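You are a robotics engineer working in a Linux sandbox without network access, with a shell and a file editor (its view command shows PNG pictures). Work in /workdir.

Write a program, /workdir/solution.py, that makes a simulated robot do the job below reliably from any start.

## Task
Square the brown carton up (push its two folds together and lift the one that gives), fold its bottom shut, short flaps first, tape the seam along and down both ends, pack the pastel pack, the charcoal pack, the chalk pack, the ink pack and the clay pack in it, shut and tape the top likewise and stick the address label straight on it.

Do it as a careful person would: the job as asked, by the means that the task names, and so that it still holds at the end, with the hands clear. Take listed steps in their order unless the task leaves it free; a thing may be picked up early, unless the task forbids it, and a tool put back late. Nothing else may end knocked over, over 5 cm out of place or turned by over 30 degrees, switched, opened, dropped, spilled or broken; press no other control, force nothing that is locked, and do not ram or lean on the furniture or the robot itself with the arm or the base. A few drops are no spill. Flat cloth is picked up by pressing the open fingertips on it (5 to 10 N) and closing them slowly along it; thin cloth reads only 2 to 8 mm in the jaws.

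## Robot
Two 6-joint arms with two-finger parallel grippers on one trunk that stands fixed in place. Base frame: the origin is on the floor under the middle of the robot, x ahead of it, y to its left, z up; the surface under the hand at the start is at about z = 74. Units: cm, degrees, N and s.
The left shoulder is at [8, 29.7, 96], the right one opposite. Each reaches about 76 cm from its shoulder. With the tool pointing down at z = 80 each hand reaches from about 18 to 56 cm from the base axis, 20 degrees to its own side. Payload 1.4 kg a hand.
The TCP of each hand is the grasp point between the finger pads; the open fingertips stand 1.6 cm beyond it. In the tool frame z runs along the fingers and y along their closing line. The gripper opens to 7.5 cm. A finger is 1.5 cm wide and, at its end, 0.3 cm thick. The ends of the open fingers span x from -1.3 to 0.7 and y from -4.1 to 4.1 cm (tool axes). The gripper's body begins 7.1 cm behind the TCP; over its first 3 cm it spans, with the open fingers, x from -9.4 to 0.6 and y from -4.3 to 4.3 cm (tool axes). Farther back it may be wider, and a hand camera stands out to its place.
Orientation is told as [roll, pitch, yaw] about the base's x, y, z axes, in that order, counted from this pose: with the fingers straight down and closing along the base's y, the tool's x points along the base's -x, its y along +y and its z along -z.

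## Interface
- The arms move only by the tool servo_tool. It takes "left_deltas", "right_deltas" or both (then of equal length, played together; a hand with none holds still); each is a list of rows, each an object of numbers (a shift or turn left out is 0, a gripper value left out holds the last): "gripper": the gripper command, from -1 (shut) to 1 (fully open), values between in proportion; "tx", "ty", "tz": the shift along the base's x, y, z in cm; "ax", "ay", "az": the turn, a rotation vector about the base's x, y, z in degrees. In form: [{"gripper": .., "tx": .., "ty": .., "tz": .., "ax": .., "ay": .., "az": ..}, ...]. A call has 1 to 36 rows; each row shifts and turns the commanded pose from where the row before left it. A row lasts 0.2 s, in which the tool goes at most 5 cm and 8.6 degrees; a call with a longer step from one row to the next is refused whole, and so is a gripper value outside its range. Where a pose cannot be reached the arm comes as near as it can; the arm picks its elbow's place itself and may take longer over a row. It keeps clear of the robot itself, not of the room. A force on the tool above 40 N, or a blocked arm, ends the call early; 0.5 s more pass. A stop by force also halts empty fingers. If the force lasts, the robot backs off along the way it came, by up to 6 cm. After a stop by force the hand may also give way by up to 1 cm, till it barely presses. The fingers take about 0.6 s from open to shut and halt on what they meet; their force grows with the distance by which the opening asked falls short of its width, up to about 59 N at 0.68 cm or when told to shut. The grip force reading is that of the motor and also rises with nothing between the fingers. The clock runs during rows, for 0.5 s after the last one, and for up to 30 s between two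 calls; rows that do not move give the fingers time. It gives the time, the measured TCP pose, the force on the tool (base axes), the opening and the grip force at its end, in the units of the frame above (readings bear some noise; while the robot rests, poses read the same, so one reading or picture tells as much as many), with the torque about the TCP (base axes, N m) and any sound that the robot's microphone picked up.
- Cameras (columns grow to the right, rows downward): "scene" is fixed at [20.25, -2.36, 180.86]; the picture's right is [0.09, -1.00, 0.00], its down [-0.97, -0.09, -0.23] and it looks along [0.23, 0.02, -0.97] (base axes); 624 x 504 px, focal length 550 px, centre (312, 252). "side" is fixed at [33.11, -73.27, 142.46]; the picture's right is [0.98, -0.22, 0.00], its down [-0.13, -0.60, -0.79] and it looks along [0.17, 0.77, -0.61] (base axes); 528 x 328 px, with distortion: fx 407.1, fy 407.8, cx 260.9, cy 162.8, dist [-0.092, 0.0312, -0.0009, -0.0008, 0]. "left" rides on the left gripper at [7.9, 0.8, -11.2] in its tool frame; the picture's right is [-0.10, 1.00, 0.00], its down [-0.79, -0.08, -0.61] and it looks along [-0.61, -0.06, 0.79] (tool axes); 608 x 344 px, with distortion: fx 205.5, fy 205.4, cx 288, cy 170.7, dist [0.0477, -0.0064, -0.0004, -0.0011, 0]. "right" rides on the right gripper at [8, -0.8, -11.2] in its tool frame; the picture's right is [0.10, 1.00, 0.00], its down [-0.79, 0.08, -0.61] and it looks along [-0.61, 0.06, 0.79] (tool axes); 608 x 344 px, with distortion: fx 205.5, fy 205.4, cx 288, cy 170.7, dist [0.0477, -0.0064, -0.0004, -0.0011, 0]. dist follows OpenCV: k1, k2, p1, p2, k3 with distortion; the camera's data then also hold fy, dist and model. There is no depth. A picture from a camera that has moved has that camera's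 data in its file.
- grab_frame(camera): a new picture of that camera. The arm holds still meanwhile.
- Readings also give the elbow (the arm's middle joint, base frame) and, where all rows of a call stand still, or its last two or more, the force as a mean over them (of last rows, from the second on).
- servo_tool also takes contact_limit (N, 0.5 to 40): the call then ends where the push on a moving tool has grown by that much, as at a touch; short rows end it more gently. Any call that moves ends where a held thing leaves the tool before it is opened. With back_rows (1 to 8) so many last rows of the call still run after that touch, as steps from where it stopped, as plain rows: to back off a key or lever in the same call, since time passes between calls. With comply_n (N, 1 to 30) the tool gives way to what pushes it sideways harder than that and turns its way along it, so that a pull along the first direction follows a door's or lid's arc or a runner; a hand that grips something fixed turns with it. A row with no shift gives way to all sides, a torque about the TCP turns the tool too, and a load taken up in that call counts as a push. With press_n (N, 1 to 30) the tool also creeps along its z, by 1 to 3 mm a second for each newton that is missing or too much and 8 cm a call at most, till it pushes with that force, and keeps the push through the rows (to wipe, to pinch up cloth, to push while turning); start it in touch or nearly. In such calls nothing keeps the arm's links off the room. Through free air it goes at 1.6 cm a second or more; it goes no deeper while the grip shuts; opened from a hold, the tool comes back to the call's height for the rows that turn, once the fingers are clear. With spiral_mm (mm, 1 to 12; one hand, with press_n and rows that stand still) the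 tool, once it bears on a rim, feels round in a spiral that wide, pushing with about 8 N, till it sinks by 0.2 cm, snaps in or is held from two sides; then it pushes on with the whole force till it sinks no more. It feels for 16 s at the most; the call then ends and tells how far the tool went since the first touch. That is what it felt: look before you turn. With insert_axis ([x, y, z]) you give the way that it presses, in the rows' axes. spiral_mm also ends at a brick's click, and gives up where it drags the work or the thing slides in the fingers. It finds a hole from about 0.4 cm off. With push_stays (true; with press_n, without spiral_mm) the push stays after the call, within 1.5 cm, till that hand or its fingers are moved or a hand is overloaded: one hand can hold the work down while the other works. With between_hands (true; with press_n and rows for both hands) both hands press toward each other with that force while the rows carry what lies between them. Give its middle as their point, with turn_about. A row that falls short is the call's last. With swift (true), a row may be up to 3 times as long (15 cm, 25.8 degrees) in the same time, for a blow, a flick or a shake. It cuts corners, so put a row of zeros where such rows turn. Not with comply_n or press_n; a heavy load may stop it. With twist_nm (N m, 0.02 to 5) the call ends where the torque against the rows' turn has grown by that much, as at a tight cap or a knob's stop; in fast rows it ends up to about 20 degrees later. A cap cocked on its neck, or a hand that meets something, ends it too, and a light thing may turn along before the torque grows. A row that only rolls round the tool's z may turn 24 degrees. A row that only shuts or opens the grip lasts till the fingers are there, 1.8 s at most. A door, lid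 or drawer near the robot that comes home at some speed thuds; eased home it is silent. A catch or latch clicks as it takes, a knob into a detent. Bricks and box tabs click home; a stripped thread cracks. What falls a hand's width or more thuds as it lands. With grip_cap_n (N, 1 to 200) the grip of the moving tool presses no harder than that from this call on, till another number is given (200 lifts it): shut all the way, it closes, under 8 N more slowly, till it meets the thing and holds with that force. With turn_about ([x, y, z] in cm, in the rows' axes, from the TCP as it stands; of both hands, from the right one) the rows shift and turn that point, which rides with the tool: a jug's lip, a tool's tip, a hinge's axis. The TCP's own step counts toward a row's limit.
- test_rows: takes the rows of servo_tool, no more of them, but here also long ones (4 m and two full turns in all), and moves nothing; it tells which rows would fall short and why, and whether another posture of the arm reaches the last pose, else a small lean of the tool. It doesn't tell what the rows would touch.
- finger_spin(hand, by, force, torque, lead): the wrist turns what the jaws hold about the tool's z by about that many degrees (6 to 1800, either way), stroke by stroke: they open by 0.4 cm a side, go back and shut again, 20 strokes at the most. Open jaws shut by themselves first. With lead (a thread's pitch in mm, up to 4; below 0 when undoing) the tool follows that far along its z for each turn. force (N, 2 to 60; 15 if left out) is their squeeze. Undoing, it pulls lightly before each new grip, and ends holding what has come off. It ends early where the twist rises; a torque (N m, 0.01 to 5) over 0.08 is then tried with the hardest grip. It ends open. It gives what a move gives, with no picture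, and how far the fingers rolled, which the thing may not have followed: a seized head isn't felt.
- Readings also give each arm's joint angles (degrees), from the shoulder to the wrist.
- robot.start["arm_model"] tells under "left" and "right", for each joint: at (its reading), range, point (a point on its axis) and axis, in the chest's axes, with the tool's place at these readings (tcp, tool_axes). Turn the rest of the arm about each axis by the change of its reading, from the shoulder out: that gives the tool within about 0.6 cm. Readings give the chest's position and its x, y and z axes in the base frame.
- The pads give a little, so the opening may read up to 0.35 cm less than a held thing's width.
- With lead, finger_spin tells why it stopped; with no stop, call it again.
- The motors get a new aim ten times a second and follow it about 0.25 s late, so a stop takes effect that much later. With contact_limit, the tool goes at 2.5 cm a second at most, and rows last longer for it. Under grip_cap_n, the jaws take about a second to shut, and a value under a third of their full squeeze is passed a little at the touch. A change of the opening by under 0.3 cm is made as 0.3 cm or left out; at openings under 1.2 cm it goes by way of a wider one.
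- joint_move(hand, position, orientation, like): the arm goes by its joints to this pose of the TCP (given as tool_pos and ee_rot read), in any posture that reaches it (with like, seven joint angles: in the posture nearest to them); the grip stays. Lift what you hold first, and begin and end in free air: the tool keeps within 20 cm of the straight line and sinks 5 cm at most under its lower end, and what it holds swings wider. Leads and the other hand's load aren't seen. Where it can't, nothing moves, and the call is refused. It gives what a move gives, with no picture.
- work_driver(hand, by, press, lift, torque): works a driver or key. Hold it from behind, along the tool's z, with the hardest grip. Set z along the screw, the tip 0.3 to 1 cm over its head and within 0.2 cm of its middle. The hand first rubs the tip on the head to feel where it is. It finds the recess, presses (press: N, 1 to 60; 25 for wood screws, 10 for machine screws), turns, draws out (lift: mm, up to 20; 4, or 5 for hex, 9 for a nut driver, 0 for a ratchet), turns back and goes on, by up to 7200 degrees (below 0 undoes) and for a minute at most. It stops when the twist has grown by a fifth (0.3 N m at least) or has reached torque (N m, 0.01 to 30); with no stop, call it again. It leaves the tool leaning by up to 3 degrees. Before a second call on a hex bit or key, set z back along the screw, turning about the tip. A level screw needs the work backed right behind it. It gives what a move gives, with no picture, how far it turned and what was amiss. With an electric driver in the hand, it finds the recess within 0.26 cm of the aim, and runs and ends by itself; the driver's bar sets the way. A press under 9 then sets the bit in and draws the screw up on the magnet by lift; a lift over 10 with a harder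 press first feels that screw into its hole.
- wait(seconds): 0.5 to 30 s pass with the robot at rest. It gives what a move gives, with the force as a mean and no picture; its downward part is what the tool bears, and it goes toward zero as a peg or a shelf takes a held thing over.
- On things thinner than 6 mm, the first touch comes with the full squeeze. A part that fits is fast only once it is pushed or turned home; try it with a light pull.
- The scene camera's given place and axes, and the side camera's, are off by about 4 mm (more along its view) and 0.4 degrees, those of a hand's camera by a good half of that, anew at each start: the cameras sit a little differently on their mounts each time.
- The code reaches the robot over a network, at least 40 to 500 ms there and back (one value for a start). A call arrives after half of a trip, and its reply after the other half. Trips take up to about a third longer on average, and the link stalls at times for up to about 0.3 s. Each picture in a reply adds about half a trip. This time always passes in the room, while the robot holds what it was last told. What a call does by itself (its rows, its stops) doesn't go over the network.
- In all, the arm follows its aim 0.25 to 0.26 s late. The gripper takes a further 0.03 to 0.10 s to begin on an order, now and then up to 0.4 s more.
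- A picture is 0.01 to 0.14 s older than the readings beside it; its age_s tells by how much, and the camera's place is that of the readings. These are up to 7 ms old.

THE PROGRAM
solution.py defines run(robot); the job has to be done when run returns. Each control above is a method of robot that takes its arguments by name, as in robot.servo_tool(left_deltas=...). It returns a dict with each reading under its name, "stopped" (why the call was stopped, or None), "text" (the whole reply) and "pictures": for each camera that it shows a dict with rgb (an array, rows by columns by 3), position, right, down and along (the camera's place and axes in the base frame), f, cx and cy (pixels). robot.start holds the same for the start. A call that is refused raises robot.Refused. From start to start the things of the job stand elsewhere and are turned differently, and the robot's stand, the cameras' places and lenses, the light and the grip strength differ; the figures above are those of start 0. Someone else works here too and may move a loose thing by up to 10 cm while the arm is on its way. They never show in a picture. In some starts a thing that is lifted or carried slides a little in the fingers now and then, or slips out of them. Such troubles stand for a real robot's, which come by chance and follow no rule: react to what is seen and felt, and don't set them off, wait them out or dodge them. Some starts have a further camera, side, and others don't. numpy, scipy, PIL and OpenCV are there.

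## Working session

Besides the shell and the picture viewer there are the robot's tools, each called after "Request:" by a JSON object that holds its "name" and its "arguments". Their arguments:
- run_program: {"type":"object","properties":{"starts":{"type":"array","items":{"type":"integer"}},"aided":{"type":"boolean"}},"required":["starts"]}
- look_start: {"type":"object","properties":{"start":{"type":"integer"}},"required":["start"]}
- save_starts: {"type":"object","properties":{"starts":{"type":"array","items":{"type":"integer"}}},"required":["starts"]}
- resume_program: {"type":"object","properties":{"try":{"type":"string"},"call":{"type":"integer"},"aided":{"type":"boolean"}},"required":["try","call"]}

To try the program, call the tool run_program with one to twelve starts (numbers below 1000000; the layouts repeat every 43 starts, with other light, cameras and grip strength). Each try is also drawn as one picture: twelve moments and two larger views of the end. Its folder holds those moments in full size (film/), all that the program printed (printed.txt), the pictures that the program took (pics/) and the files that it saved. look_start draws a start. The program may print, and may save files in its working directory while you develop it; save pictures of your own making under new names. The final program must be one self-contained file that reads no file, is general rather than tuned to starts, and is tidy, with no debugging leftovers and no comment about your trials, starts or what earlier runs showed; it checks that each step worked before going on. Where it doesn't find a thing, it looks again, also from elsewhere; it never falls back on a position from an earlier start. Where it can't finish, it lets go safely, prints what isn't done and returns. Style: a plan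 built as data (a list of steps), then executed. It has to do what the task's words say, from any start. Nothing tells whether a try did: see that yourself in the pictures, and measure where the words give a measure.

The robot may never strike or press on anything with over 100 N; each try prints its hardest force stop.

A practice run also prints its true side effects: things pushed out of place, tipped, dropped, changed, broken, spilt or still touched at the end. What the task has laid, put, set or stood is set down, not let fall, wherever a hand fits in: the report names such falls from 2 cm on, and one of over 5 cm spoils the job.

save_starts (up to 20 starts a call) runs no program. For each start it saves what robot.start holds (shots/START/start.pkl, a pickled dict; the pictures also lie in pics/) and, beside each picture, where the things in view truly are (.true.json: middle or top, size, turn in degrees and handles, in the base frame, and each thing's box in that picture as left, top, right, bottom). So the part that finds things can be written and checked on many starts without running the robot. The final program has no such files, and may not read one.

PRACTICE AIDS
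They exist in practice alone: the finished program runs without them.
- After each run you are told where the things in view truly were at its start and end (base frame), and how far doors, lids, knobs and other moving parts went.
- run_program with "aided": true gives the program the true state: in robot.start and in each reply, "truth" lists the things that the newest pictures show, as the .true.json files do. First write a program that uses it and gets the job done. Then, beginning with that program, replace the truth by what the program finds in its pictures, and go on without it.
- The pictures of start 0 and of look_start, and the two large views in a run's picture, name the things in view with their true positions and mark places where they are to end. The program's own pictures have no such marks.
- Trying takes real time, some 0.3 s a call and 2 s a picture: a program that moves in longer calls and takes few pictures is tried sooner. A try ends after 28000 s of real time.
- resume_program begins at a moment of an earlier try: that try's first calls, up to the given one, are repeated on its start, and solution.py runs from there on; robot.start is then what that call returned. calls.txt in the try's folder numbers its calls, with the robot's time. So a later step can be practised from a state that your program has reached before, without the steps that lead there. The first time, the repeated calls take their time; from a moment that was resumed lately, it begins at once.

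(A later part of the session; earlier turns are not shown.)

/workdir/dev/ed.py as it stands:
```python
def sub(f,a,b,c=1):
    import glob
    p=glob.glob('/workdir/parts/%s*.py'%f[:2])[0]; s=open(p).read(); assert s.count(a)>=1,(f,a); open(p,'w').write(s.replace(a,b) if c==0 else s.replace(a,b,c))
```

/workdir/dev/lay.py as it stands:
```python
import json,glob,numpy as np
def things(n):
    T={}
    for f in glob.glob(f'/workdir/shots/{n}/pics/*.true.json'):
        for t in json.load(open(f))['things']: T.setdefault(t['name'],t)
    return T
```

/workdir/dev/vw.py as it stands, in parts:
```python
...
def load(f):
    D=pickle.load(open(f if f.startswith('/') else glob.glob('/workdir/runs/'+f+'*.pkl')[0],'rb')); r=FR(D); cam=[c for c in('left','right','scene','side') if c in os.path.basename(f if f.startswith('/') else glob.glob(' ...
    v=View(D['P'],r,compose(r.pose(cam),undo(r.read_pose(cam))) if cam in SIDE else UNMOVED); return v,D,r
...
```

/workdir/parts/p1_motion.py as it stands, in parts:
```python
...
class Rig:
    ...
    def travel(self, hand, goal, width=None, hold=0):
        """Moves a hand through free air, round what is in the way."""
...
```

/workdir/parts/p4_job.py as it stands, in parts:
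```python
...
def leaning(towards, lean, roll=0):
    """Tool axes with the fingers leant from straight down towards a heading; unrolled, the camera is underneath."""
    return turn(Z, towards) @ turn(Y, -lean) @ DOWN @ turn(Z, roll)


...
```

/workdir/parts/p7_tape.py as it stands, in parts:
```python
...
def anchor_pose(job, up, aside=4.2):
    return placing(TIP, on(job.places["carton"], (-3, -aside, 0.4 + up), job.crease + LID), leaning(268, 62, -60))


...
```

```bash
cd /workdir/dev; export OMP_NUM_THREADS=1; nproc; cat > e2.py <<'EOF'
from ed import sub
sub('p7','leaning(268, 62, -60))','leaning(268, 62, 0))')
sub('p7','job.travel("left", anchor_pose(job, 3), width=0, hold=1)','job.travel("left", anchor_pose(job, 3), width=3, hold=1)')
EOF
python3 e2.py; grep -n "TAPING_YAW" ../parts/p[0-6]*.py | head; (for n in 16 2 5 9; do python3 mock2.py $n > /tmp/mock_$n.txt 2>&1 & done; wait); tail -n 6 /tmp/mock_*.txt | cut -c1-200
```

```text
1
../parts/p4_job.py:206:        outline = np.vstack([footprint((*spot, yaw), (22.8, 15.8)) for yaw in (90, 120, TAPING_YAW)])
../parts/p4_job.py:207:        nose = on((*spot, TAPING_YAW), [(s, 0, 5) for s in (-14, -17)], TABLE)
../parts/p5_square.py:7:FOLDING_YAW, TAPING_YAW = 105, 153
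../parts/p6_flaps.py:185:    steer(job, TAPING_YAW, 1.2 if name == "far" else 1.8)
==> /tmp/mock_16.txt <==
25 check the top's tape 23 {}
26 take the label 13 {}
27 lay the label on 20 {}
28 press the label down 56 {}
29 put the gun back 22 {}
16 f33 W[42  0] t1070

==> /tmp/mock_2.txt <==
25 check the top's tape 35 {}
26 take the label 12 {}
27 lay the label on 19 {}
28 press the label down 56 {}
29 put the gun back 23 {}
2 f17 W[40  0] |12 tape_up_first_end>:board -0.3 tape_up_first_end:board -0.8 |24 tape_up_first_end>:board -0.3 tape_up_first_end:board -0.8 t1039

==> /tmp/mock_5.txt <==
25 check the top's tape 34 {}
26 take the label 13 {}
27 lay the label on 21 {}
28 press the label down 56 {}
29 put the gun back 22 {}
5 f18 W[40  0] |12 tape_up_first_end>:board -0.6 tape_up_first_end:board -0.3 |15 FAIL the pastel pack cannot be drawn near |24 tape_up_first_end>:board -0.6 tape_up_first_end:board -0.3 t1022

==> /tmp/mock_9.txt <==
25 check the top's tape 37 {}
26 take the label 13 {}
27 lay the label on 21 {}
28 press the label down 56 {}
29 put the gun back 22 {}
9 f22 W[40  0] t1103
```

```bash
cd /workdir; cat parts/p4_job.py parts/p9_plan.py
```

```text
# ---------------------------------------------------------------- looking round

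TIP = vec(0, 0, 1.6)
PARKED = {"left": (vec(11, 11, 99), turn(Z, -80) @ DOWN), "right": (vec(11, -47, 99), turn(Z, -80) @ DOWN)}
ASIDE = (vec(30, 28, 97), turn(Z, -40) @ DOWN)
# Joint angles, the same for both arms: high ones to search from, and unlike ones that show how far the joints are off.
LOOKOUTS = np.array([(0, 0, 82, 86, 90, 0), (25, 12, 72, 84, 90, -5), (15, -18, 100, 84, 90, 35)])
POSTURES = np.array([(-7, 41, 75, 75, 38, 0), (8, 17, 103, 34, 62, 67), (43, 24, 84, 55, 72, 89), (55, 25, 92, 68, 117, 41),
                     (20, 7, 117, 46, 91, 37), (34, -4, 134, 25, 113, -20), (29, 12, 112, 65, 95, -75), (21, 31, 77, 61, 91, -35)])
LASTING_ERRORS, PASSING_ERRORS = vec(1.5, 1.5, 1.5, 4, 2.5, 3, 2, 1.2, 0.8), vec(0.25, 0.25, 0.25, 0.6, 0.6, 0.5, 0.1, 0.1, 0.1)


def leaning(towards, lean, roll=0):
    """Tool axes with the fingers leant from straight down towards a heading; unrolled, the camera is underneath."""
    return turn(Z, towards) @ turn(Y, -lean) @ DOWN @ turn(Z, roll)


def margin(hand, *poses):
    return inverse(hand, *stacked(poses))[1].min()


def footprint(place, size, z=TABLE + 1):
    """Points that cover a thing's outline at a height."""
    return on(place, [(x * size[0], y * size[1], 0) for x in np.linspace(-0.5, 0.5, 5) for y in (-0.5, 0, 0.5)], z)


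class Job(Rig):
    """The robot with what it knows of the things."""

    def __init__(self, robot):
        super().__init__(robot)
        self.front, self.work, self.pack_taken_at, self.loosened, self.places, self.kept_free = None, None, None, False, {}, []
        self.crease, self.flaps, self.anchors, self.grasp, self.skew = BOTTOM_UP, dict.fromkeys(FLAPS, 0), set(), None, 0
        self.solids["wall"] = block((50, 47, 110), (90, 5, 60))
        self.solids["things"] = block((60, 0, TABLE), (45, 70, 8))

    def picture(self, camera):
        return self.call("grab_frame", camera=camera)["pictures"][camera]

    def view(self, camera="scene"):
        picture = self.picture(camera)
        return View(picture, self, compose(self.pose(camera), undo(self.read_pose(camera))) if camera in SIDE else UNMOVED)

    def views(self, name):
        """Looks at a thing: first as the arms are, then with them out of the way, then from elsewhere."""
        yield self.view()
        self.park(*[hand for hand in SIDE if not self.held[hand]])
        yield self.view()
        if "side" in self.robot.start["pictures"]:
            yield self.view("side")
        hand = "right" if name in ("gun", "label") else "left"
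        for q in LOOKOUTS:
            if not self.held[hand] and self.clearance(hand, q) > 2:
                self.travel(hand, forward(hand, q)[:2], hold=2)
                yield self.view(hand)

    def park(self, *hands):
        for hand in hands:
            if norm(self.aim[hand][0] - PARKED[hand][0]) > 3:
                self.travel(hand, PARKED[hand])

    def room(self, hand, poses, width=0, ignore=()):
        """The least joint margin and the least gap of an arm at these poses."""
        q, margins = inverse(hand, *stacked(poses))
        return margins.min(), self.clearance(hand, q, width, ignore, other=False).min() if margins.min() > 0 else 0

    def gap(self, points, *ignore):
        return min(block_distance(solid, points).min() for name, solid in self.solids.items() if not name.startswith(("table", *ignore)))

    def note(self, name, place):
        """Keeps a thing's place, and its bulk as something to keep clear of."""
        self.places[name] = place
        if name in PACKS:
            self.solids[name] = standing(place, PACKS[name][1])
        elif name == "flat":
            self.solids["carton"] = standing(place, (37.5, 25, 1.2))
        elif name == "tube":
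            self.solids["carton"] = standing(place, (23.5, 25, 15.8))
        elif name == "carton":
            self.solids["carton"] = standing(place, (22.8, 15.8, self.crease + LID - TABLE + FLAP * cos(min(self.flaps.values()))))
        elif name == "label":
            self.solids["feeder"] = standing((*on(place, (2.6, 0, 0))[:2], place[2]), (12, 12, LABEL_Z - TABLE))
        elif name == "gun":
            self.solids["gun handle"] = standing((*on(place, (1, 0, 0))[:2], place[2]), (14, 2.4, 4.5))
            for yaw in (0, 60, 120):
                self.solids[f"gun roll {yaw}"] = standing((*on(place, ROLL)[:2], yaw), (9.8, 5.6, 5.6))
            self.solids["gun nose"] = standing((*on(place, (21, -2, 0))[:2], place[2]), (7.5, 5.5, 5.8))

    def forget(self, name):
        self.solids = {key: solid for key, solid in self.solids.items() if not key.startswith(name)}

    def on_table(self, spot):
        return self.front < spot[0] < self.front + 55 and -25 < spot[1] < 55 and all(
            block_distance(self.solids[name], at_height(spot, TABLE + 2)) > -1 for name in ("wall", "board", "carton") if name in self.solids)

    def seek(self, view, name):
        """Looks for a thing in one picture, and notes it. Tells whether it was seen."""
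        if name in PACKS:
            view.blank(*[(centre, rotation, half + 0.8) for key, (centre, rotation, half) in self.solids.items() if key.startswith(("feeder", "gun"))])
            place = find_pack(view, name, self.on_table)
        elif name == "tube":
            place = find_brown(view, tube_shape, self.places[name], 0.5)
            place = place if place is not None and abs(place[3] - 90) < 25 else None
        elif name == "carton":
            place = find_brown(view, lambda values: carton_shape(values, self.crease, self.flaps), self.places[name])
        elif name == "label":
            place = find_label(view)
        else:
            place = {"flat": find_flat, "gun": find_gun}[name](view, self.places.get(name))
        dbg(self, "seek", name, place)
        if place is not None:
            self.note(name, place)
        return place is not None

    def find(self, name):
        if not any(self.seek(view, name) for view in self.views(name)):
            raise Failed(f"the {name} is nowhere to be seen")
        return self.places[name]

    def seek_near(self, name):
        """Looks at a pack with the left hand's camera, else from elsewhere. Tells how far it is from where it was."""
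        known, here = self.places[name], self.aim["left"]
        place = find_pack(self.view("left"), name, lambda spot: around(known, 18)(spot) and self.on_table(spot))
        dbg(self, "seek near", name, place)
        if place is None:
            self.park("left")
            place = self.find(name)
            self.travel("left", here, hold=1)
        self.note(name, place)
        return norm((place - known)[:2])

    def moved(self, name, by=1.5):
        """Looks again as the arms are, and tells whether a thing is no longer where it was."""
        known = self.places[name]
        return self.seek(self.view(), name) and max(norm(self.places[name][:2] - known[:2]), abs(self.places[name][2] - known[2]) / 5) > by


class Sighting:
    """A hand camera's picture, which tells how far the outlines of things on the mat lie from where they should."""

    def __init__(self, hand, pose, view):
        self.hand, self.view, self.q = hand, view, inverse(hand, *pose)[0]
        self.mount = compose(undo(pose), (view.origin, view.axes))
        mat, hidden = (view.colours == COLOURS.index("mat")).astype(np.uint8), view.colours == HIDDEN
        mat = cv2.morphologyEx(cv2.morphologyEx(mat, cv2.MORPH_OPEN, np.ones((3, 3))), cv2.MORPH_CLOSE, np.ones((3, 3)))
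        hidden[[0, -1]] = hidden[:, [0, -1]] = True
        mat = mat[tuple(distance_transform_edt(hidden, return_indices=True)[1])] > 0
        self.inside = cv2.GaussianBlur(np.where(mat, distance_transform_edt(mat) - 0.5, 0.5 - distance_transform_edt(~mat)), (0, 0), 1)
        self.free = distance_transform_edt(~hidden)

    def sample(self, image, points, errors):
        """A picture's values at points, for an arm with these errors."""
        self.view.origin, self.view.axes = compose(truly(self.hand, self.q, errors), self.mount)
        return map_coordinates(image, self.view.project(points).T[::-1], order=1, mode="nearest")

    def misses(self, solids, errors):
        """How far inside the mat the solids' outlines lie, in pixels, and how that grows with each error."""
        parts = [corners(solid) for solid in solids]
        points = np.vstack([np.linspace(part[i], part[i ^ bit], int(norm(part[i] - part[i ^ bit]) / 1.2) + 2)[1:-1]
                            for part in parts for i in range(8) for bit in (1, 2, 4) if i & bit])
        points = points[(self.sample(self.free, points, errors) > 3) & (self.view.depth(points) > 3)]
        points = points[self.sample(cv2.distanceTransform(self.view.outline(parts), cv2.DIST_L2, 3), points, errors) < 1.1]
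        slopes = [self.sample(self.inside, points, errors + step) - self.sample(self.inside, points, errors - step) for step in np.eye(9) / 10]
        return self.sample(self.inside, points, errors), 5 * np.array(slopes).T


def fit_errors(sightings, flat, packs):
    """How far an arm's joints and place are off, and the share of the outlines that then fits.

    Each posture has errors of its own besides, from play and sag.
    """
    spread = np.r_[LASTING_ERRORS, np.tile(PASSING_ERRORS, len(sightings))]
    values, pick = np.zeros(len(spread)), np.eye(len(spread)).reshape(-1, 9, len(spread))
    for scale in np.geomspace(40, 1, 24):
        normal, pull, fitting = np.diag(spread ** -2), -values / spread ** 2, []
        for each, mix in zip(sightings, pick[0] + pick[1:]):
            misses, slopes = each.misses(flat + packs * int(scale < 6), mix @ values)
            weighted = (slopes @ mix).T / (1 + (misses / scale) ** 2) ** 2 / (2 * min(scale, 10)) ** 2
            normal, pull = normal + weighted @ slopes @ mix, pull - weighted @ misses
            fitting += list(abs(misses) < 2)
        values += np.linalg.solve(normal, pull)
    return values[:9], sum(fitting) / max(len(fitting), 200)


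def calibrate(job, hand):
    """Looks at the things in several postures, and so learns where a hand truly is."""
    sightings = []
    for q in POSTURES:
        job.travel(hand, forward(hand, q)[:2], width=0, hold=2)
        picture = job.picture(hand)
        sightings.append(Sighting(hand, job.read_pose(hand), View(picture, job)))
    job.park(hand)
    errors, fitting = fit_errors(sightings, flat_panels(job.places["flat"]), [job.solids[name] for name in PACKS])
    dbg(job, "errors", errors, 100 * fitting)
    if job.moved("flat", 0.8) or fitting < 0.35:
        raise Failed(f"the {hand} hand's pictures do not agree with the scene camera's")
    job.errors[hand] = errors
    job.aim[hand] = job.corrected(hand, job.asked[hand])


def choose_work_place(job):
    """The spot where the carton can turn freely, in good reach and with room for the gun's nose at its right end."""
    def cost(spot):
        outline = np.vstack([footprint((*spot, yaw), (22.8, 15.8)) for yaw in (90, 120, TAPING_YAW)])
        nose = on((*spot, TAPING_YAW), [(s, 0, 5) for s in (-14, -17)], TABLE)
        return (norm((spot - (40.5, 0)) * (1, 0.7)) + 4 * max(0, job.front + 9.5 - spot[0])
                + 4 * max(0, 2 - job.gap(outline, "carton", "body", "gun", *PACKS)) + 4 * max(0, 3 - job.gap(nose, "carton", "gun", *PACKS)))

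    return min((vec(x, y) for x in np.arange(39, 44, 0.5) for y in np.arange(-2, 2.6, 0.5)), key=cost)


def survey(job):
    """Finds the room and all the things."""
    job.park(*SIDE)
    view = job.view()
    job.front, solids = find_room(view)
    job.solids.update(solids)
    for name in [name for name in ("flat", "label", "gun", *PACKS) if not job.seek(view, name)]:
        job.find(name)
    job.forget("things")
    job.work = choose_work_place(job)
    job.kept_free = [(job.work, 16)]
    dbg(job, "work", job.work, job.front)


# ---------------------------------------------------------------- the label

LABEL_YAW, LABEL_ASIDE = 80, 2.8


def label_pose(edge, yaw, depth, pitch, skew):
    """The pose that holds a label so deep from the middle of its near edge, with the hand skewed in the label's plane."""
    ahead = turn(Z, yaw) @ X
    rotation = frame(cos(pitch) * ahead - sin(pitch) * Z, -Z) @ turn(Z, 90) @ turn(Y, skew)
    return placing(0.8 * Z, edge + (depth - 0.8) * ahead, rotation)


def feeder_pose(place, depth, skew):
    return label_pose(on(place, (-LABEL[0] / 2, 0, 0), LABEL_Z), place[2], depth, 28, skew)


def choose_skew(job):
    """The hand's skew that leaves the arm the most room, at the feeder and over the carton."""
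    def mark(skew):
        joints, gap = job.room("right", [feeder_pose(job.places["label"], depth, skew) for depth in (-2, 1.7)], 4.5, ("feeder",))
        over_lid = label_pose(on(job.places["carton"], (-LABEL[0] / 2, 0, 2), UPRIGHT), LABEL_YAW, 1.7, 30, skew)
        return min(joints, margin("right", over_lid), 12) + 3 * min(gap, 2) - 0.1 * abs(skew)

    return max(range(-35, 36, 5), key=mark)


def take_label(job):
    """Draws the label off its feeder by the end that stands over."""
    steer(job, LABEL_YAW, 1.8)
    job.find("label")
    for _ in range(3):
        place, job.skew = job.places["label"], choose_skew(job)
        before, at = (feeder_pose(place, depth, job.skew) for depth in (-2, 1.7))
        job.travel("right", before, width=4.5, hold=1)
        if not job.moved("label"):
            break
    job.settle("right", before[0])
    job.shift("right", at[0] - before[0], speed=1, hold=1)
    job.settle("right", at[0])
    job.grip("right", 0, grip_cap_n=200)
    job.hold("right", "label", np.array([(x, 0, z, 1.5) for x in (-2.5, 2.5) for z in (3, 7, 10)]))
    job.line("right", shifted(at, 9 * (Z - axes(place)[0])), speed=1, hold=1)
    dbg(job, "label taken", job.skew, job.width("right"), "label")


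def over_label(place, s, up, b=0):
    return placing(TIP, on(place, (s, b, up), UPRIGHT + LID), leaning(-60, 40))


def dab(job, place, s, b=0):
    """Presses a spot of the label with the left hand's fingertips."""
    pose = over_label(place, s, 0, b)
    job.line("left", over_label(place, s, 1.8, b), speed=1.5)
    job.line("left", pose, pushing("left", pose, TIP, -8 * Z), speed=1, hold=3)


def lay_label(job):
    """Lays the label along the lid, pins its free end and draws the right hand's fingers from under the other."""
    def held(s, up):
        return label_pose(on(place, (s, 0, up + 0.3), UPRIGHT + LID), place[2], 1.7, 30, job.skew)

    job.find("carton")
    for _ in range(3):
        carton = job.places["carton"]
        place = vec(*on(carton, (0, LABEL_ASIDE, 0))[:2], carton[2])
        job.travel("right", held(-3.5, 10), hold=1)
        if not job.moved("carton"):
            break
    job.settle("right", held(-3.5, 10)[0])
    job.line("right", held(-3.5, 6.5), held(-5.2, 3.5), held(-5.7, 1.2), speed=1, hold=1)
    job.settle("right", held(-5.7, 1.2)[0], 0.3, 1)
    job.hold("right", None)
    view = job.view()
    seen = find_label(view, UPRIGHT + LID + 0.6, place)
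    dbg(job, "label down", seen, place, "label")
    if seen is None and find_label(view, LABEL_Z, job.places["label"]) is not None:
        raise Failed("the label stayed on its feeder", back=1)
    if seen is not None and 4 < abs(wrap(seen[2] - place[2], 180)) < 25:
        place[2] -= wrap(seen[2] - place[2], 180)
        job.line("right", held(-5.7, 1.2), speed=1, spin=2, hold=1)
    job.travel("left", over_label(place, 4, 4), width=0, hold=1)
    dab(job, place, 4)
    job.line("right", held(-5.7, 1.8), width=1.6, hold=3)
    job.line("right", held(-8.5, 2.2), speed=0.6)
    job.line("right", held(-12.5, 3), held(-16, 6), speed=1.5)
    job.line("left", over_label(place, 4, 0), over_label(place, 4, 6))


def find_laid_label(job):
    job.park(*SIDE)
    carton = job.find("carton")
    for view in job.views("carton"):
        place = find_label(view, UPRIGHT + LID, carton)
        dbg(job, "label seen", place, carton, "label")
        if place is not None:
            return vec(place[0], place[1], carton[2] + wrap(place[2] - carton[2], 180))
    raise Failed("the label is not to be seen on the lid")


def press_label(job):
    """Presses the label down all over, from its pinned end on, and looks whether it lies straight."""
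    place = find_laid_label(job)
    job.travel("left", over_label(place, 2.5, 4), width=0, hold=1)
    for s, b in ((2.2, 0), (0, 0), (-2.2, 0), (-4.5, 0), (-4.5, 2.4), (0, 2.4), (4.5, 2.4), (4.5, -2.4), (0, -2.4), (-4.5, -2.4)):
        dab(job, place, s, b)
        job.line("left", over_label(place, s, 1.8, b))
    job.shift("left", 6 * Z)
    if abs(find_laid_label(job)[2] - job.places["carton"][2]) > 8:
        raise Failed("the label is askew")


# ---------------------------------------------------------------- the plan

PLAN = [
    ("look round", survey),
    *[(f"learn where the {hand} hand is", calibrate, hand) for hand in SIDE],
    ("clear the work place", clear_work_place),
    ("lay the gun ready", turn_gun),
    ("make room at the carton's left fold", clear_left_fold),
    ("square the carton up", square),
    ("stand it bottom up", stand_up),
    *[(f"fold the bottom's {name} short flap", fold_short, name) for name in ("right", "left")],
    *[(f"fold the bottom's {name} long flap", fold_long, name) for name in ("far", "near")],
    ("tape the bottom", tape),
    ("check the bottom's tape", check_tape, 90),
    ("turn it over", turn_over),
    *[(f"pack the {name} pack", pack, name) for name in PACKS],
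    *[(f"fold the top's {name} short flap", fold_short, name) for name in ("right", "left")],
    *[(f"fold the top's {name} long flap", fold_long, name) for name in ("far", "near")],
    ("tape the top", tape),
    ("check the top's tape", check_tape, LABEL_YAW),
    ("take the label", take_label),
    ("lay the label on", lay_label),
    ("press the label down", press_label),
    ("put the gun back", return_gun),
]


def let_go(job):
    """Eases every push, puts down what the hands carry, and draws them back."""
    job.follow({hand: [job.pose(hand)] for hand in SIDE}, speed=1.5, may_stop=True)
    job.anchors.clear()
    for hand in SIDE:
        if job.width(hand) < 1 and job.held[hand] != "label":
            job.hold(hand, None)
        if job.width(hand) > 0.1 and not job.held[hand]:
            job.grip(hand, min(job.width(hand) + 2, OPEN))
        if norm(job.aim[hand][0] - PARKED[hand][0]) > 3:
            job.line(hand, backed(job.aim[hand], 3), shifted(backed(job.aim[hand], 4), 5 * Z), speed=2, may_stop=True)
    if job.held["right"] == "gun":
        put_gun(job, job.places["gun rest"])
    if job.held["left"]:
        put_pack_back(job)
    job.park(*SIDE)


def attempt(job, words, step, *arguments):
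    """Runs a step. Where it goes wrong, it tells the trouble."""
    try:
        step(job, *arguments)
    except Exception as trouble:
        dbg(job, "trouble")
        print(f"Could not {words}: {trouble}")
        return trouble
    return None


def execute(job, number=0):
    """Goes through the plan, with three tries for each step. Tells what is not done."""
    tries, undone = [0] * len(PLAN), []
    while number < len(PLAN):
        dbg(job, "step", number)
        trouble = attempt(job, *PLAN[number])
        if trouble is None:
            dbg(job, "done", number)
            number += 1
            continue
        for _ in range(2):
            if attempt(job, "let go", let_go) is None:
                break
        tries[number] += 1
        if tries[number] < 3:
            number -= getattr(trouble, "back", 0)
        else:
            last = number + 1 if PLAN[number][1] in (check_tape, return_gun) else len(PLAN) - ("gun home" in job.places)
            undone += [words for words, *_ in PLAN[number:last]]
            number = last
    return undone


def run(robot):
    undone = execute(Job(robot))
    print("Not done: " + "; ".join(undone) if undone else "The carton is packed, taped and labelled.")
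```

```bash
cd /workdir; cat parts/p8_packs.py; grep -n "sill" -B8 -A6 parts/p3_things.py; cat dev/mock2.py | head -70
```

```text
# ---------------------------------------------------------------- the packs

PAD = vec(-0.3, 0, 0.9)
# Two stacks in the middle, clear of the short flaps' swing: how far across, the height of what is beneath, and the turn.
BERTHS = {"pastel": (3.7, 74.8, 0), "charcoal": (-3.7, 74.8, 0), "chalk": (-3.7, 77, 0), "ink": (3.7, 77.2, 0), "clay": (-3, 79.8, 90)}


def pack_pose(top, yaw, pitch=0, roll=0):
    return placing(PAD, top - Z, turn(Z, yaw) @ turn(X, roll) @ turn(Y, -pitch) @ DOWN)


def pack_opening(name):
    return min(PACKS[name][1][1] + 2.6, OPEN)


def pack_grasp(job, name, place):
    """The most upright (yaw, pitch, roll) with which the left hand can take a pack, if there is one."""
    top = at_height(place, TABLE + PACKS[name][1][2])
    grasps = [(place[2] + flip, pitch, roll) for pitch in (0, 5, -5, 10, -10, 15, -15) for roll in (0, 5, -5, 10, -10) for flip in (0, 180)]
    for grasp in sorted(grasps, key=lambda g: abs(g[1]) + 2 * abs(g[2])):
        pose = pack_pose(top, *grasp)
        joints, gap = job.room("left", [pose, backed(pose, 5)], pack_opening(name), (name, "table"))
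        if joints > 4 and gap > 0.4:
            return grasp
    return None


def drag_ways(job, name, near):
    """Shifts that bring a pack out of the way, and into easy reach if it has to come near; the best first."""
    place, size, ways = job.places[name], PACKS[name][1], []
    for x in np.arange(job.front + 7, 70, 2):
        for y in range(12, 44, 2):
            way, reach = vec(x - place[0], y - place[1], 0), norm(vec(x, y) - arm_base("left")[:2])
            if 24 < reach < (51 if near else 64) and norm(way) > 2 and all(
                    norm(footprint(place + way, size)[:, :2] - spot).min() > room for spot, room in job.kept_free):
                swept = [footprint(place + f * way, size) for f in np.linspace(0.2, 1, 7)]
                on_way, at_end = job.gap(np.vstack(swept), name), job.gap(swept[-1], name)
                if at_end > 0.5:
                    ways.append((norm(way) + 0.7 * max(0, reach - 47) + 8 * max(0, 3 - at_end) + 12 * max(0, 1 - on_way), *way))
    return [vec(*way[1:]) for way in sorted(ways)[:80]]


def plan_drag(job, name, near):
    """The pose with the shut fingertips on a pack's top, and the way to draw it.

    Best are steep fingers, which do not slide, on the rear of the top, where they do not tip it.
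    """
    place, size = job.places[name], PACKS[name][1]
    outward, ways = heading(at_height(place, 0) - arm_base("left")), drag_ways(job, name, near)
    for leans, rear, gap in (((10, 20, 30, 39), 1, 1.5), ((30, 36, 41), 0.4, 1), ((20, 30, 36, 41), 0, 0.3), ((60, 66), 1, 0.3)):
        rotations = np.array([leaning(outward + aside, lean, roll) for lean in leans for aside in (0, 25, -25, 60) for roll in (0, 60, -60, 105, -105)])
        for way in ways:
            rim = ((size[:2] / 2 - 0.9) / (abs(unit(way) @ turn(Z, place[2])[:, :2]) + 1e-6)).min()
            heel = at_height(place, TABLE + size[2]) - rear * rim * unit(way)
            points = heel + np.array([2.5 * Z, *np.linspace(0 * Z, way, 6)])[:, None] - rotations @ TIP
            q, margins = inverse("left", points, np.broadcast_to(rotations, (*points.shape, 3)))
            free = (margins.min(0) > 1.5) & (job.clearance("left", q, 0, (name, "table", *PACKS) if gap < 1 else (name, "table"), other=False).min(0) > gap)
            if free.any() and (not near or pack_grasp(job, name, place + way)):
                return placing(TIP, heel, rotations[free.argmax()]), way
    raise Failed(f"the {name} pack cannot be drawn near")


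def drag(job, name, near=True):
    place, (start, way) = job.places[name], plan_drag(job, name, near)
    job.travel("left", shifted(start, 2.5 * Z), width=0, hold=1)
    if job.seek_near(name) > 1.5:
        return
    start = shifted(start, (job.places[name] - place) * (1, 1, 0))
    job.line("left", shifted(job.aim["left"], start[0] + 1.5 * Z - job.pose("left")[0]), speed=1, hold=1)
    job.settle("left", start[0] + 1.5 * Z, 0.25, 1)
    lag = (job.aim["left"][0] - job.pose("left")[0]) * (1, 1, 0)
    job.line("left", shifted(start, lag), pushing("left", shifted(start, lag), TIP, -5 * Z), speed=0.6, hold=1)
    dbg(job, "drag", name, place, way, np.degrees(np.arccos(-start[1][2, 2])), turn_between(DOWN, start[1]))
    level = job.spot("left", TIP)[2]
    for share in np.linspace(0, 1, int(norm(way) / 4) + 2)[1:]:
        job.line("left", pushing("left", shifted(start, share * way), TIP, 2.5 * unit(way) - 5 * Z), speed=1.2)
        if abs(job.spot("left", TIP)[2] - level) > 0.8:
            break
    job.line("left", job.pose("left"), shifted(job.pose("left"), 4 * Z), speed=1.5, hold=1)
    dbg(job, "dragged", name, job.spot("left", TIP), "slide")
    job.note(name, place + way)
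    job.seek_near(name)


def clear_work_place(job):
    """Draws aside the packs that lie where the carton is to stand, or behind that."""
    for name in PACKS:
        for _ in range(3):
            if job.places[name][1] < job.work[1] + 9.5 or norm(footprint(job.places[name], PACKS[name][1])[:, :2] - job.work).min() < 12.5:
                drag(job, name, near=False)


def clear_left_fold(job):
    """Draws aside the packs that would keep the left hand from its fold."""
    place = choose_flat_place(job)
    job.kept_free = [(job.work, 16), (on(place, (22, 0, 0))[:2], 7)]
    for name in PACKS:
        if fold_room(job, place)[0] > fold_room(job, place, name)[0] + 1.5:
            with suppress(Failed):
                drag(job, name, near=False)
    job.kept_free.pop()


def seize(job, name):
    """Takes a pack from the table, having looked at it from close by."""
    size, pose = PACKS[name][1], None
    for _ in range(8):
        grasp = pack_grasp(job, name, job.places[name])
        if grasp is None:
            pose = drag(job, name)
            continue
        looked, pose = pose, pack_pose(at_height(job.places[name], TABLE + size[2]), *grasp)
        if looked and norm(looked[0] - pose[0]) < 1.5 and norm(turn_between(looked[1], pose[1])) < 20:
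            break
        job.travel("left", backed(pose, 4.5), width=pack_opening(name), hold=2)
        job.seek_near(name)
    else:
        raise Failed(f"the {name} pack cannot be reached")
    over = backed(pose, 2.8)
    job.line("left", shifted(over, job.aim["left"][0] - job.pose("left")[0]), speed=1.5, hold=1)
    job.settle("left", over[0], 0.2)
    job.shift("left", pose[0] - over[0], speed=0.6, hold=1)
    job.settle("left", pose[0], 0.35, 1)
    job.grip("left", 0, grip_cap_n=12)
    if abs(job.width("left") - size[1]) > 0.5:
        raise Failed(f"the fingers missed the {name} pack")
    place = find_pack(job.view("left"), name, around(job.places[name], 8))
    point, rotation = job.pose("left")
    offset = 0 if place is None else (at_height(place, point[2]) - point - rotation @ PAD) @ unit(rotation[:, 0] * (1, 1, 0))
    dbg(job, "seized", name, grasp, job.width("left"), offset, "pack")
    job.forget(name)
    job.hold("left", name, np.array([(x * size[0], 0, size[2] / 2, 2.8) for x in (-0.25, 0.25)]))
    job.pack_taken_at = pose
    job.line("left", backed(job.aim["left"], 5), speed=2)
    return np.clip(offset, -1, 1)


def put_pack_back(job):
    name, pose = job.held["left"], job.pack_taken_at
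    job.travel("left", backed(pose, 6), hold=1)
    job.line("left", backed(pose, 2), backed(pose, -0.1), speed=0.7, hold=1)
    job.grip("left", pack_opening(name))
    job.hold("left", None)
    job.note(name, job.places[name])
    job.line("left", backed(pose, 6))


def reachable(pose):
    """The pose, tipped away from the left shoulder as far as the arm needs to reach it."""
    axis = np.cross(pose[0] - arm_base("left"), Z)
    tipped = [placing(PAD, pose[0] + pose[1] @ PAD, turn(axis, angle) @ pose[1]) for angle in range(0, 40, 2)]
    return next((option for option in tipped if margin("left", option) > 3), tipped[-1])


def stow(job, name, offset):
    """Lowers the pack in the hand to its berth. The hand's body goes in first, then its camera."""
    size, (aside, floor, twist) = PACKS[name][1], BERTHS[name]
    top, roll = floor + size[2], 0 if twist else 10 * np.sign(aside)

    def pose(s, b, z, rolled=0):
        place = job.places["carton"]
        along, across = axes(place)
        return reachable(pack_pose(at_height(place, z) + s * along + b * across, place[2] + twist - 180, 0, rolled))

    entry, s = ((0, aside), 0) if twist else ((1.5, 0.3 * aside), np.clip(-offset, -0.8, 0.4))
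    for _ in range(3):
        job.travel("left", pose(*entry, 94.5 + size[2]), hold=1)
        if not job.moved("carton"):
            break
    job.line("left", pose(*entry, 91), pose(*entry, 86.5), speed=2, hold=1)
    job.settle("left", pose(*entry, 86.5)[0], 0.3, 1)
    lag = (job.aim["left"][0] - job.pose("left")[0]) * (1, 1, 0)
    way = [] if twist else [pose(*entry, 84.2), pose(-0.8, entry[1], 83.6), pose(s, aside, max(82, top + 1.3), roll)]
    way.append(pose(s, aside, top + 1.2, roll))
    job.line("left", *[shifted(step, lag) for step in way], speed=1.2, spin=5, hold=1)
    job.settle("left", way[-1][0], 0.3, 1)
    job.shift("left", -1.5 * Z, speed=0.7, hold=1)
    high = job.pose("left")[0][2] - way[-1][0][2] + 1.2
    dbg(job, "stowed", name, high, job.force("left"), "pack")
    if high < 1.8:
        job.grip("left", size[1] + 0.9)
        job.hold("left", None)
    out = backed((job.pose("left")[0], way[-1][1]), 3.2)
    job.line("left", out, *([] if twist else [pose(-0.3, entry[1], max(84, top + 3.5))]), pose(*entry, 87), pose(*entry, 97), speed=2)
    if high >= 1.8:
        raise Failed("the hand did not get down into the carton")


def inside(job, name):
    """Whether a pack is seen in the carton."""
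    carton = job.find("carton")
    place = find_pack(job.view(), name, around(carton, 11), BERTHS[name][1])
    dbg(job, "berth", name, None if place is None else (at_height(place, 0) - at_height(carton, 0)) @ np.array(axes(carton)).T, "pack")
    return place is not None


def pack(job, name):
    if name not in job.solids and inside(job, name):
        return
    steer(job, 90, 2.2)
    job.find(name)
    stow(job, name, seize(job, name))
    job.travel("left", ASIDE)
    if not inside(job, name) and job.seek(job.view(), name):
        raise Failed(f"the {name} pack is not in the carton")
155-        rim = on(place, [(x, y, 0) for x in range(-2, 7) for y in (-4.8, 4.8)], z)
156-        mark = view.share(label_shape(place, z), "white", "grey")[0] - np.mean(view.colour_at(rim) == "white")
157-        if mark > best_mark:
158-            best, best_mark = vec(place[0], place[1], wrap(place[2], 180)), mark
159-    return best
160-
161-
162-def find_room(view):
163:    """The table's front edge, and solids for the wall, its window sill, the board and the cloth."""
164-    patches = view.patches(TABLE, 40, "mat")
165-    if not patches:
166-        raise Failed("the table is not in view")
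167-    mat = np.vstack([patch for patch in patches if abs(middle(patch)[1] - 5) < 50 and 15 < middle(patch)[0] < 95])
168-    front, left = np.percentile(mat[:, 0], 0.3), np.percentile(mat[:, 1], 99.8)
169-    lines = np.arange(0, 31, 3)
170-    ends = np.array([np.max(mat[abs(mat[:, 1] - y) < 1, 0], initial=55) for y in lines])
171-    slope = np.median([(ends[j] - ends[i]) / (lines[j] - lines[i]) for j in range(len(lines)) for i in range(j)])
172-    board = (np.median(ends - slope * lines), 0, -np.degrees(np.arctan(np.clip(slope, -0.3, 0.3))))
173-    right = max([y for y in range(-20, 0) if view.colour_at(on(board, (3.5, y, 0), TABLE)) == "mat"], default=-20)
174:    solids = {"wall": block((50, max(left, 40) + 6, 110), (90, 5, 60)), "sill": block((front - 37.5, max(left, 40), 98), (40, 5, 3)),
175-              "board": block(on(board, (5, right + 30, 95)), (5, 30, 21), turn(Z, board[2]))}
176-    cloth = [patch for patch in view.patches(TABLE + 2, 25, "yellow") if middle(patch)[1] < -30]
177-    low, high = np.percentile(cloth[0], (0.5, 99.5), axis=0) if cloth else (vec(35, -70, 76), vec(65, -42, 76))
178-    solids["cloth"] = block((low + high) / 2, (high - low) / 2 + (0, 0, 3))
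179-    return front, solids
180-
"""kinematic dry run of the whole plan on the saved layouts: least joint margin, gap to solids and to the other arm per step"""
import dv, inspect
from mock import *
L=pickle.load(open('/workdir/dev/layouts.pkl','rb'))
dv.pushing=lambda h,pose,spot,f: pose
dv.contrast=lambda *a: (float('turn_over' not in [f.function for f in inspect.stack()[1:6]]),)*2
dv.find_pack=lambda *a: None; dv.inside=lambda *a: True; dv.find_label=lambda v,z,near: None if z==LABEL_Z else near[:3].copy()
class FV:
    focal=0
    def share(s,*a): return 1,100
class MJob(dv.Job):
    def view(s,camera='scene'): return FV()
    def seek(s,view,name):
        p=s.places[name]
        if name in('tube','carton') and len(p)==3: p=np.r_[p,90]
        s.note(name,p); return True
    def seek_near(s,name): return 0
    def spot(s,h,spot):
        p=dv.Job.spot(s,h,spot); f=inspect.stack()[1].function
        if f=='feel': return p+0.3*Z*np.sign(s.crease+6-p[2])*0
        if f=='set_creases': p=p+(1.5*Z if p[2]<TABLE+10 else -1.2*Z)
        if f=='tip' and p[2]>83: p=p-2*Y
        if f=='go' and (p-V(*s.work,0))@axes(s.places['carton'])[0]>10.5 and p[2]>s.crease: p=p-3*Z
        if f=='go' and (p-V(*s.work,0))@axes(s.places['carton'])[0]<-12 and p[2]>s.crease+1: p=p+2*axes(s.places['carton'])[0]
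        return p
    def grip(s,h,width,**k):
        f=inspect.stack()[1]; s.robot.held[h]=0
        if width==0: s.robot.held[h]={'stand_up':.3,'hold_flap':.3,'take_gun':2.2,'take_label':0}.get(f.function) if f.function!='seize' else PACKS[f.frame.f_locals['name']][1][1]
        dv.Job.grip(s,h,width,**k)
    def play(s,paths,widths=None,hold=0,**k):
        fn=[f.function for f in inspect.stack()[1:7] if f.function not in('line','follow','shift','settle','grip','go','carry_ends','press','squeeze')]; fn=fn[0] if fn[0]!='travel' else fn[1]+'>'
        n=max(len(p) for p in paths.values()); Q={}
        for h in SIDE:
            P=paths.get(h,[s.aim[h]]); P=P+P[-1:]*(n-len(P)); Q[h]=inverse(h,np.array([p[0] for p in P]),np.array([p[1] for p in P]))
        W={h:(widths or {}).get(h,s.width(h)) for h in SIDE}
        B={h:arm_balls(h,Q[h][0],hand_balls(W[h])) for h in SIDE}
        s.rec('arm',fn,(norm(B['left'][0][:,:,None]-B['right'][0][:,None])-B['left'][1][:,None]-B['right'][1]).min())
        for h in paths:
            s.rec('m'+h[0],fn,Q[h][1].min())
            for name,so in s.solids.items():
                if name in('table','carton') or name.startswith('gun') and fn in('take_gun','put_gun') or name in PACKS and fn in('seize','drag') or name=='feeder' and fn=='take_label': continue
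                c,r=arm_balls(h,Q[h][0],np.vstack([hand_balls(W[h]),s.load[h]])); s.rec(name,fn,(block_distance(so,c)-r).min())
        try: return dv.Job.play(s,paths,widths,hold,**k)
        except dv.Failed:
            for h in paths: s.robot.P[h]=s.aim[h]=paths[h][-1]
            s.reading=s.robot.reply()
    def rec(s,k,fn,v):
        if v<{'arm':1.0 if fn in('nothing',) else 3.5,'ml':1,'mr':1}.get(k,0): key=fn+':'+k.rstrip(' 0126'); s.bad[key]=min(s.bad.get(key,9),round(float(v),1))
def dry(n,first=3,last=99,verbose=False):
    m=Mock(n); g=MJob(m); g.bad={}; g.front,so,P=L[n]; g.solids.update(so); g.forget('things')
    for k,p in P.items(): g.note(k,p.copy())
    g.work=dv.choose_work_place(g); g.park(*SIDE); out='%d f%.0f W%s'%(n,g.front,g.work.astype(int))
    for i,(words,step,*args) in list(enumerate(dv.PLAN))[first:last+1]:
        g.bad={}; t=m.t
        try: step(g,*args)
        except dv.Failed as e: g.bad['FAIL']=str(e)[:50]; g.load=dict.fromkeys(SIDE,NO_LOAD)
        if step is dv.pack: g.forget(args[0])
        if verbose: print(i,words,round(m.t-t),g.bad)
        if g.bad: out+=' |%d '%i+' '.join('%s %s'%kv for kv in g.bad.items())
    print(out,'t%d'%m.t,flush=True); return g
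if __name__=='__main__':
    a=sys.argv[1:]; last=int(os.environ.get('LAST',99))
    for n in map(int,a): dry(n,last=last,verbose=len(a)==1)
```

```bash
cd /workdir/dev; export OMP_NUM_THREADS=1; python3 - <<'EOF'
import pickle,numpy as np
from dv import *
L=pickle.load(open('layouts.pkl','rb'))
f,so,P=L[5]; print(f,{k:(v[0].round(1),v[2].round(1)) for k,v in so.items()}); print({k:v.round(1) for k,v in P.items()})
EOF
ls -la layouts.pkl; grep -n "layouts.pkl" *.py | head
```

```text
18.255971997768977 {'wall': (array([ 50. ,  48.9, 110. ]), array([90.,  5., 60.])), 'board': (array([69.7, 19. , 95. ]), array([ 5., 30., 21.])), 'cloth': (array([ 46.1, -55.3,  76. ]), array([8.4, 8.7, 3. ]))}
{'flat': array([35.5, -2. , 90. ]), 'label': array([ 59.5, -21. ,   0. ]), 'gun': array([ 28.7, -32.4,   1.3]), 'pastel': array([ 22.7,  23.6, -81. ]), 'charcoal': array([ 30. ,  22.8, 267. ]), 'chalk': array([ 53.2,  28.9, 199. ]), 'ink': array([ 53.1,   7.2, 140. ]), 'clay': array([ 53. ,  19.8, 190. ])}
-rw-r--r-- 1 agent agent 37252 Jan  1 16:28 layouts.pkl
lookopt.py:2:L=pickle.load(open('layouts.pkl','rb')); rng=np.random.default_rng(0)
mklay.py:17:pickle.dump(L,open('layouts.pkl','wb'))
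mock2.py:4:L=pickle.load(open('/workdir/dev/layouts.pkl','rb'))
packstat.py:3:L=pickle.load(open('layouts.pkl','rb'))
packstat2.py:3:L=pickle.load(open('layouts.pkl','rb'))
t8.py:3:L=pickle.load(open('/workdir/dev/layouts.pkl','rb'))
```

View /workdir/shots/5/pics/000_scene.png

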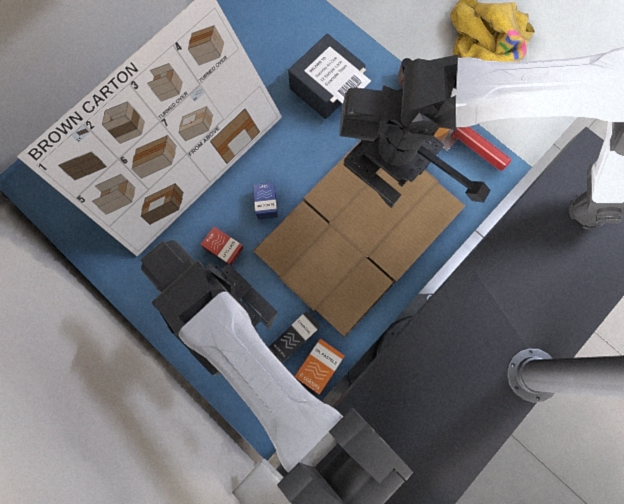

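```bash
cd /workdir/dev; export OMP_NUM_THREADS=1; cat mklay.py; cat packstat2.py; python3 mklay.py 2>&1 | tail -3; python3 - <<'EOF'
import pickle
L=pickle.load(open('/workdir/dev/layouts.pkl','rb')); print(len(L), L[5][1].keys())
EOF
```

```text
from showcol import *
from lay import things
L={}
for n in range(40):
    S=shot(n); g=Job(type('R',(),{'start':S})); g.truth=things(n); v=View(S['pictures']['scene'],g); front,so=find_room(v); P={}; src=''
    for k in ('flat','label','gun',*PACKS):
        p=true_place(g,k)
        for cam in ('scene','side','right','left'):
            if p is not None: break
            w=View(S['pictures'][cam],g); g.front=front; g.solids.update(so); g.places={}
            if g.seek(w,k): p=g.places[k]; src+=' %s:%s'%(k,cam)
        if p is None: src+=' NO '+k
        else: P[k]=p
    P['label'][2]=wrap(P['label'][2],180)
    if 'flat' in P: P['flat'][2]%=180
    L[n]=(front,so,P); print(n,'front %.0f'%front,'flat',P.get('flat',V(0)).round(),'gun',P.get('gun',V(0)).round(),'label',P['label'].round(),src)
pickle.dump(L,open('layouts.pkl','wb'))
import dv,time
from mock import *
L=pickle.load(open('layouts.pkl','rb'))
def rep(g,k,near):
    p=g.places[k]; t=time.time()
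    try:
        s,w=dv.plan_drag(g,k,near); o=' %s%s r%d l%d %s>%s g%.1f%s;'%('' if near else 'EARLY ',k,norm(p[:2]-(6,30)),np.degrees(np.arccos(-s[1][2,2]))+.5,p[:2].astype(int),(p+w)[:2].astype(int),g.gap(np.vstack([footprint(p+f*w,PACKS[k][1]) for f in np.linspace(.1,1,10)]),k),' %.0fs'%(time.time()-t)*(time.time()-t>1)); g.note(k,p+w); return o
    except dv.Failed as e: return ' %s FAIL;'%k
for n in map(int,sys.argv[1:]):
    m=Mock(n); g=dv.Job(m); g.front,so,P=L[n]; g.solids.update(so); g.forget('things')
    for k,p in P.items(): g.note(k,p.copy())
    g.work=dv.choose_work_place(g); out=''
    for k in PACKS:
        if P[k][1]<g.work[1]+9.5 or norm(footprint(P[k],PACKS[k][1])[:,:2]-g.work).min()<12.5: out+=rep(g,k,False)
    g.crease=UPRIGHT; g.note('carton',V(*g.work,90)+V(-1,2,0))
    for k in PACKS:
        if dv.pack_grasp(g,k,g.places[k]) is None: out+=rep(g,k,True)
        g.forget(k)
    if out: print(n,out)
37 front 16 flat [26. -3. 77.] gun [ 23. -32.  -7.] label [ 58. -21.  17.] 
38 front 23 flat [ 40.  -3. 101.] gun [ 32. -30.  -3.] label [ 69. -23.  11.]  gun:scene
39 front 23 flat [ 34.  -4. 100.] gun [ 33. -35.  13.] label [ 68. -22. -10.]  gun:scene
40 dict_keys(['wall', 'sill', 'board', 'cloth'])
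```

```bash
cd /workdir/dev; export OMP_NUM_THREADS=1; time python3 packstat2.py $(seq 0 39) 2>&1 | cut -c1-260
```

```text
0  ink r60 l30 [65 21]>[56 24] g3.7; clay r61 l39 [65 12]>[54 18] g4.6;
1  EARLY chalk r59 l20 [58  2]>[57 12] g3.8;
4  chalk r52 l20 [58 35]>[54 34] g3.3;
5  EARLY ink r52 l10 [53  7]>[57 12] g1.8; pastel FAIL;
7  chalk r56 l20 [62 28]>[55 28] g5.1; clay r57 l30 [61 14]>[53 18] g3.7;
9  charcoal r25 l30 [29 38]>[29 36] g2.0; ink r60 l30 [66 26]>[55 26] g4.8; clay r59 l20 [62 10]>[55 18] g5.1;
10  EARLY chalk r68 l41 [70  8]>[56 28] g-0.3 3s; ink r62 l30 [67 23]>[56 24] g7.0; clay r66 l39 [72 36]>[56 36] g5.2;
11  charcoal r56 l20 [62 36]>[55 36] g4.0;
12  chalk r61 l39 [64 12]>[54 20] g3.2; ink r59 l20 [65 30]>[54 24] g2.8;
13  charcoal r35 l20 [39 39]>[38 38] g2.7; clay r55 l30 [61 36]>[56 36] g5.0;
14  ink r58 l30 [63 35]>[55 34] g3.1; clay r54 l10 [57 13]>[53 18] g3.6;
15  clay r59 l20 [63 12]>[55 20] g2.2;
16  clay r68 l41 [74 21]>[55 24] g3.0 4s;
17  EARLY chalk r60 l20 [61  5]>[57 12] g3.8; chalk r54 l20 [57 12]>[51 20] g2.9;
19  chalk r56 l30 [59 11]>[53 18] g3.2; clay r57 l20 [63 25]>[55 26] g2.1;
20  ink r67 l39 [71 13]>[51 28] g8.3 1s; clay r65 l39 [71 38]>[55 36] g7.4;
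21  EARLY chalk r61 l30 [62  6]>[57 12] g5.1; charcoal r58 l30 [63 44]>[49 32] g-0.2; clay r55 l20 [61 30]>[55 30] g5.9;
22  EARLY clay r52 l10 [52  4]>[59 12] g2.1; ink r43 l30 [48 38]>[47 36] g2.0;
23  chalk r56 l20 [60 14]>[54 16] g0.9;
26  EARLY clay r69 l41 [72  8]>[52 20] g-0.2 3s; ink r66 l39 [71 18]>[56 28] g1.5;
27  EARLY chalk r59 l20 [56  0]>[55 12] g3.8;
28  EARLY chalk r66 l39 [68  7]>[66 12] g2.9; chalk r62 l39 [66 12]>[56 26] g1.4; ink r55 l30 [61 37]>[56 36] g2.9; clay r66 l39 [71 19]>[56 26] g6.8;
30  EARLY pastel r59 l20 [59  5]>[63 12] g0.4; pastel r60 l20 [63 12]>[53 28] g-1.0 5s; ink r33 l20 [38 38]>[37 36] g2.5;
31  charcoal r28 l20 [33 37]>[35 32] g2.0; chalk r65 l39 [68 10]>[55 26] g2.8 1s; ink r39 l30 [44 40]>[43 38] g1.3;
32  chalk r52 l10 [56 15]>[55 20] g0.9;
33  chalk r61 l39 [63 10]>[55 20] g2.2; clay r58 l20 [64 23]>[55 24] g4.2;
35  EARLY clay r58 l30 [57  1]>[41 32] g-1.0 4s; chalk r55 l39 [58 10]>[55 18] g1.7;
36  EARLY chalk r58 l20 [56  0]>[42 24] g-0.2;
37  EARLY chalk r51 l10 [46 -1]>[50 12] g3.7; charcoal r19 l30 [23 39]>[30 32] g2.7 4s; chalk r48 l60 [50 12]>[34 26] g-1.0 11s;
38  charcoal r35 l30 [40 37]>[40 34] g0.9;
39  EARLY clay r63 l30 [63  2]>[65 16] g1.1; chalk r51 l20 [55 13]>[51 20] g2.8; ink r57 l30 [63 33]>[55 34] g8.1; clay r61 l30 [65 16]>[55 20] g5.7;
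real	1m9.598s
user	1m7.777s
sys	0m1.012s
```

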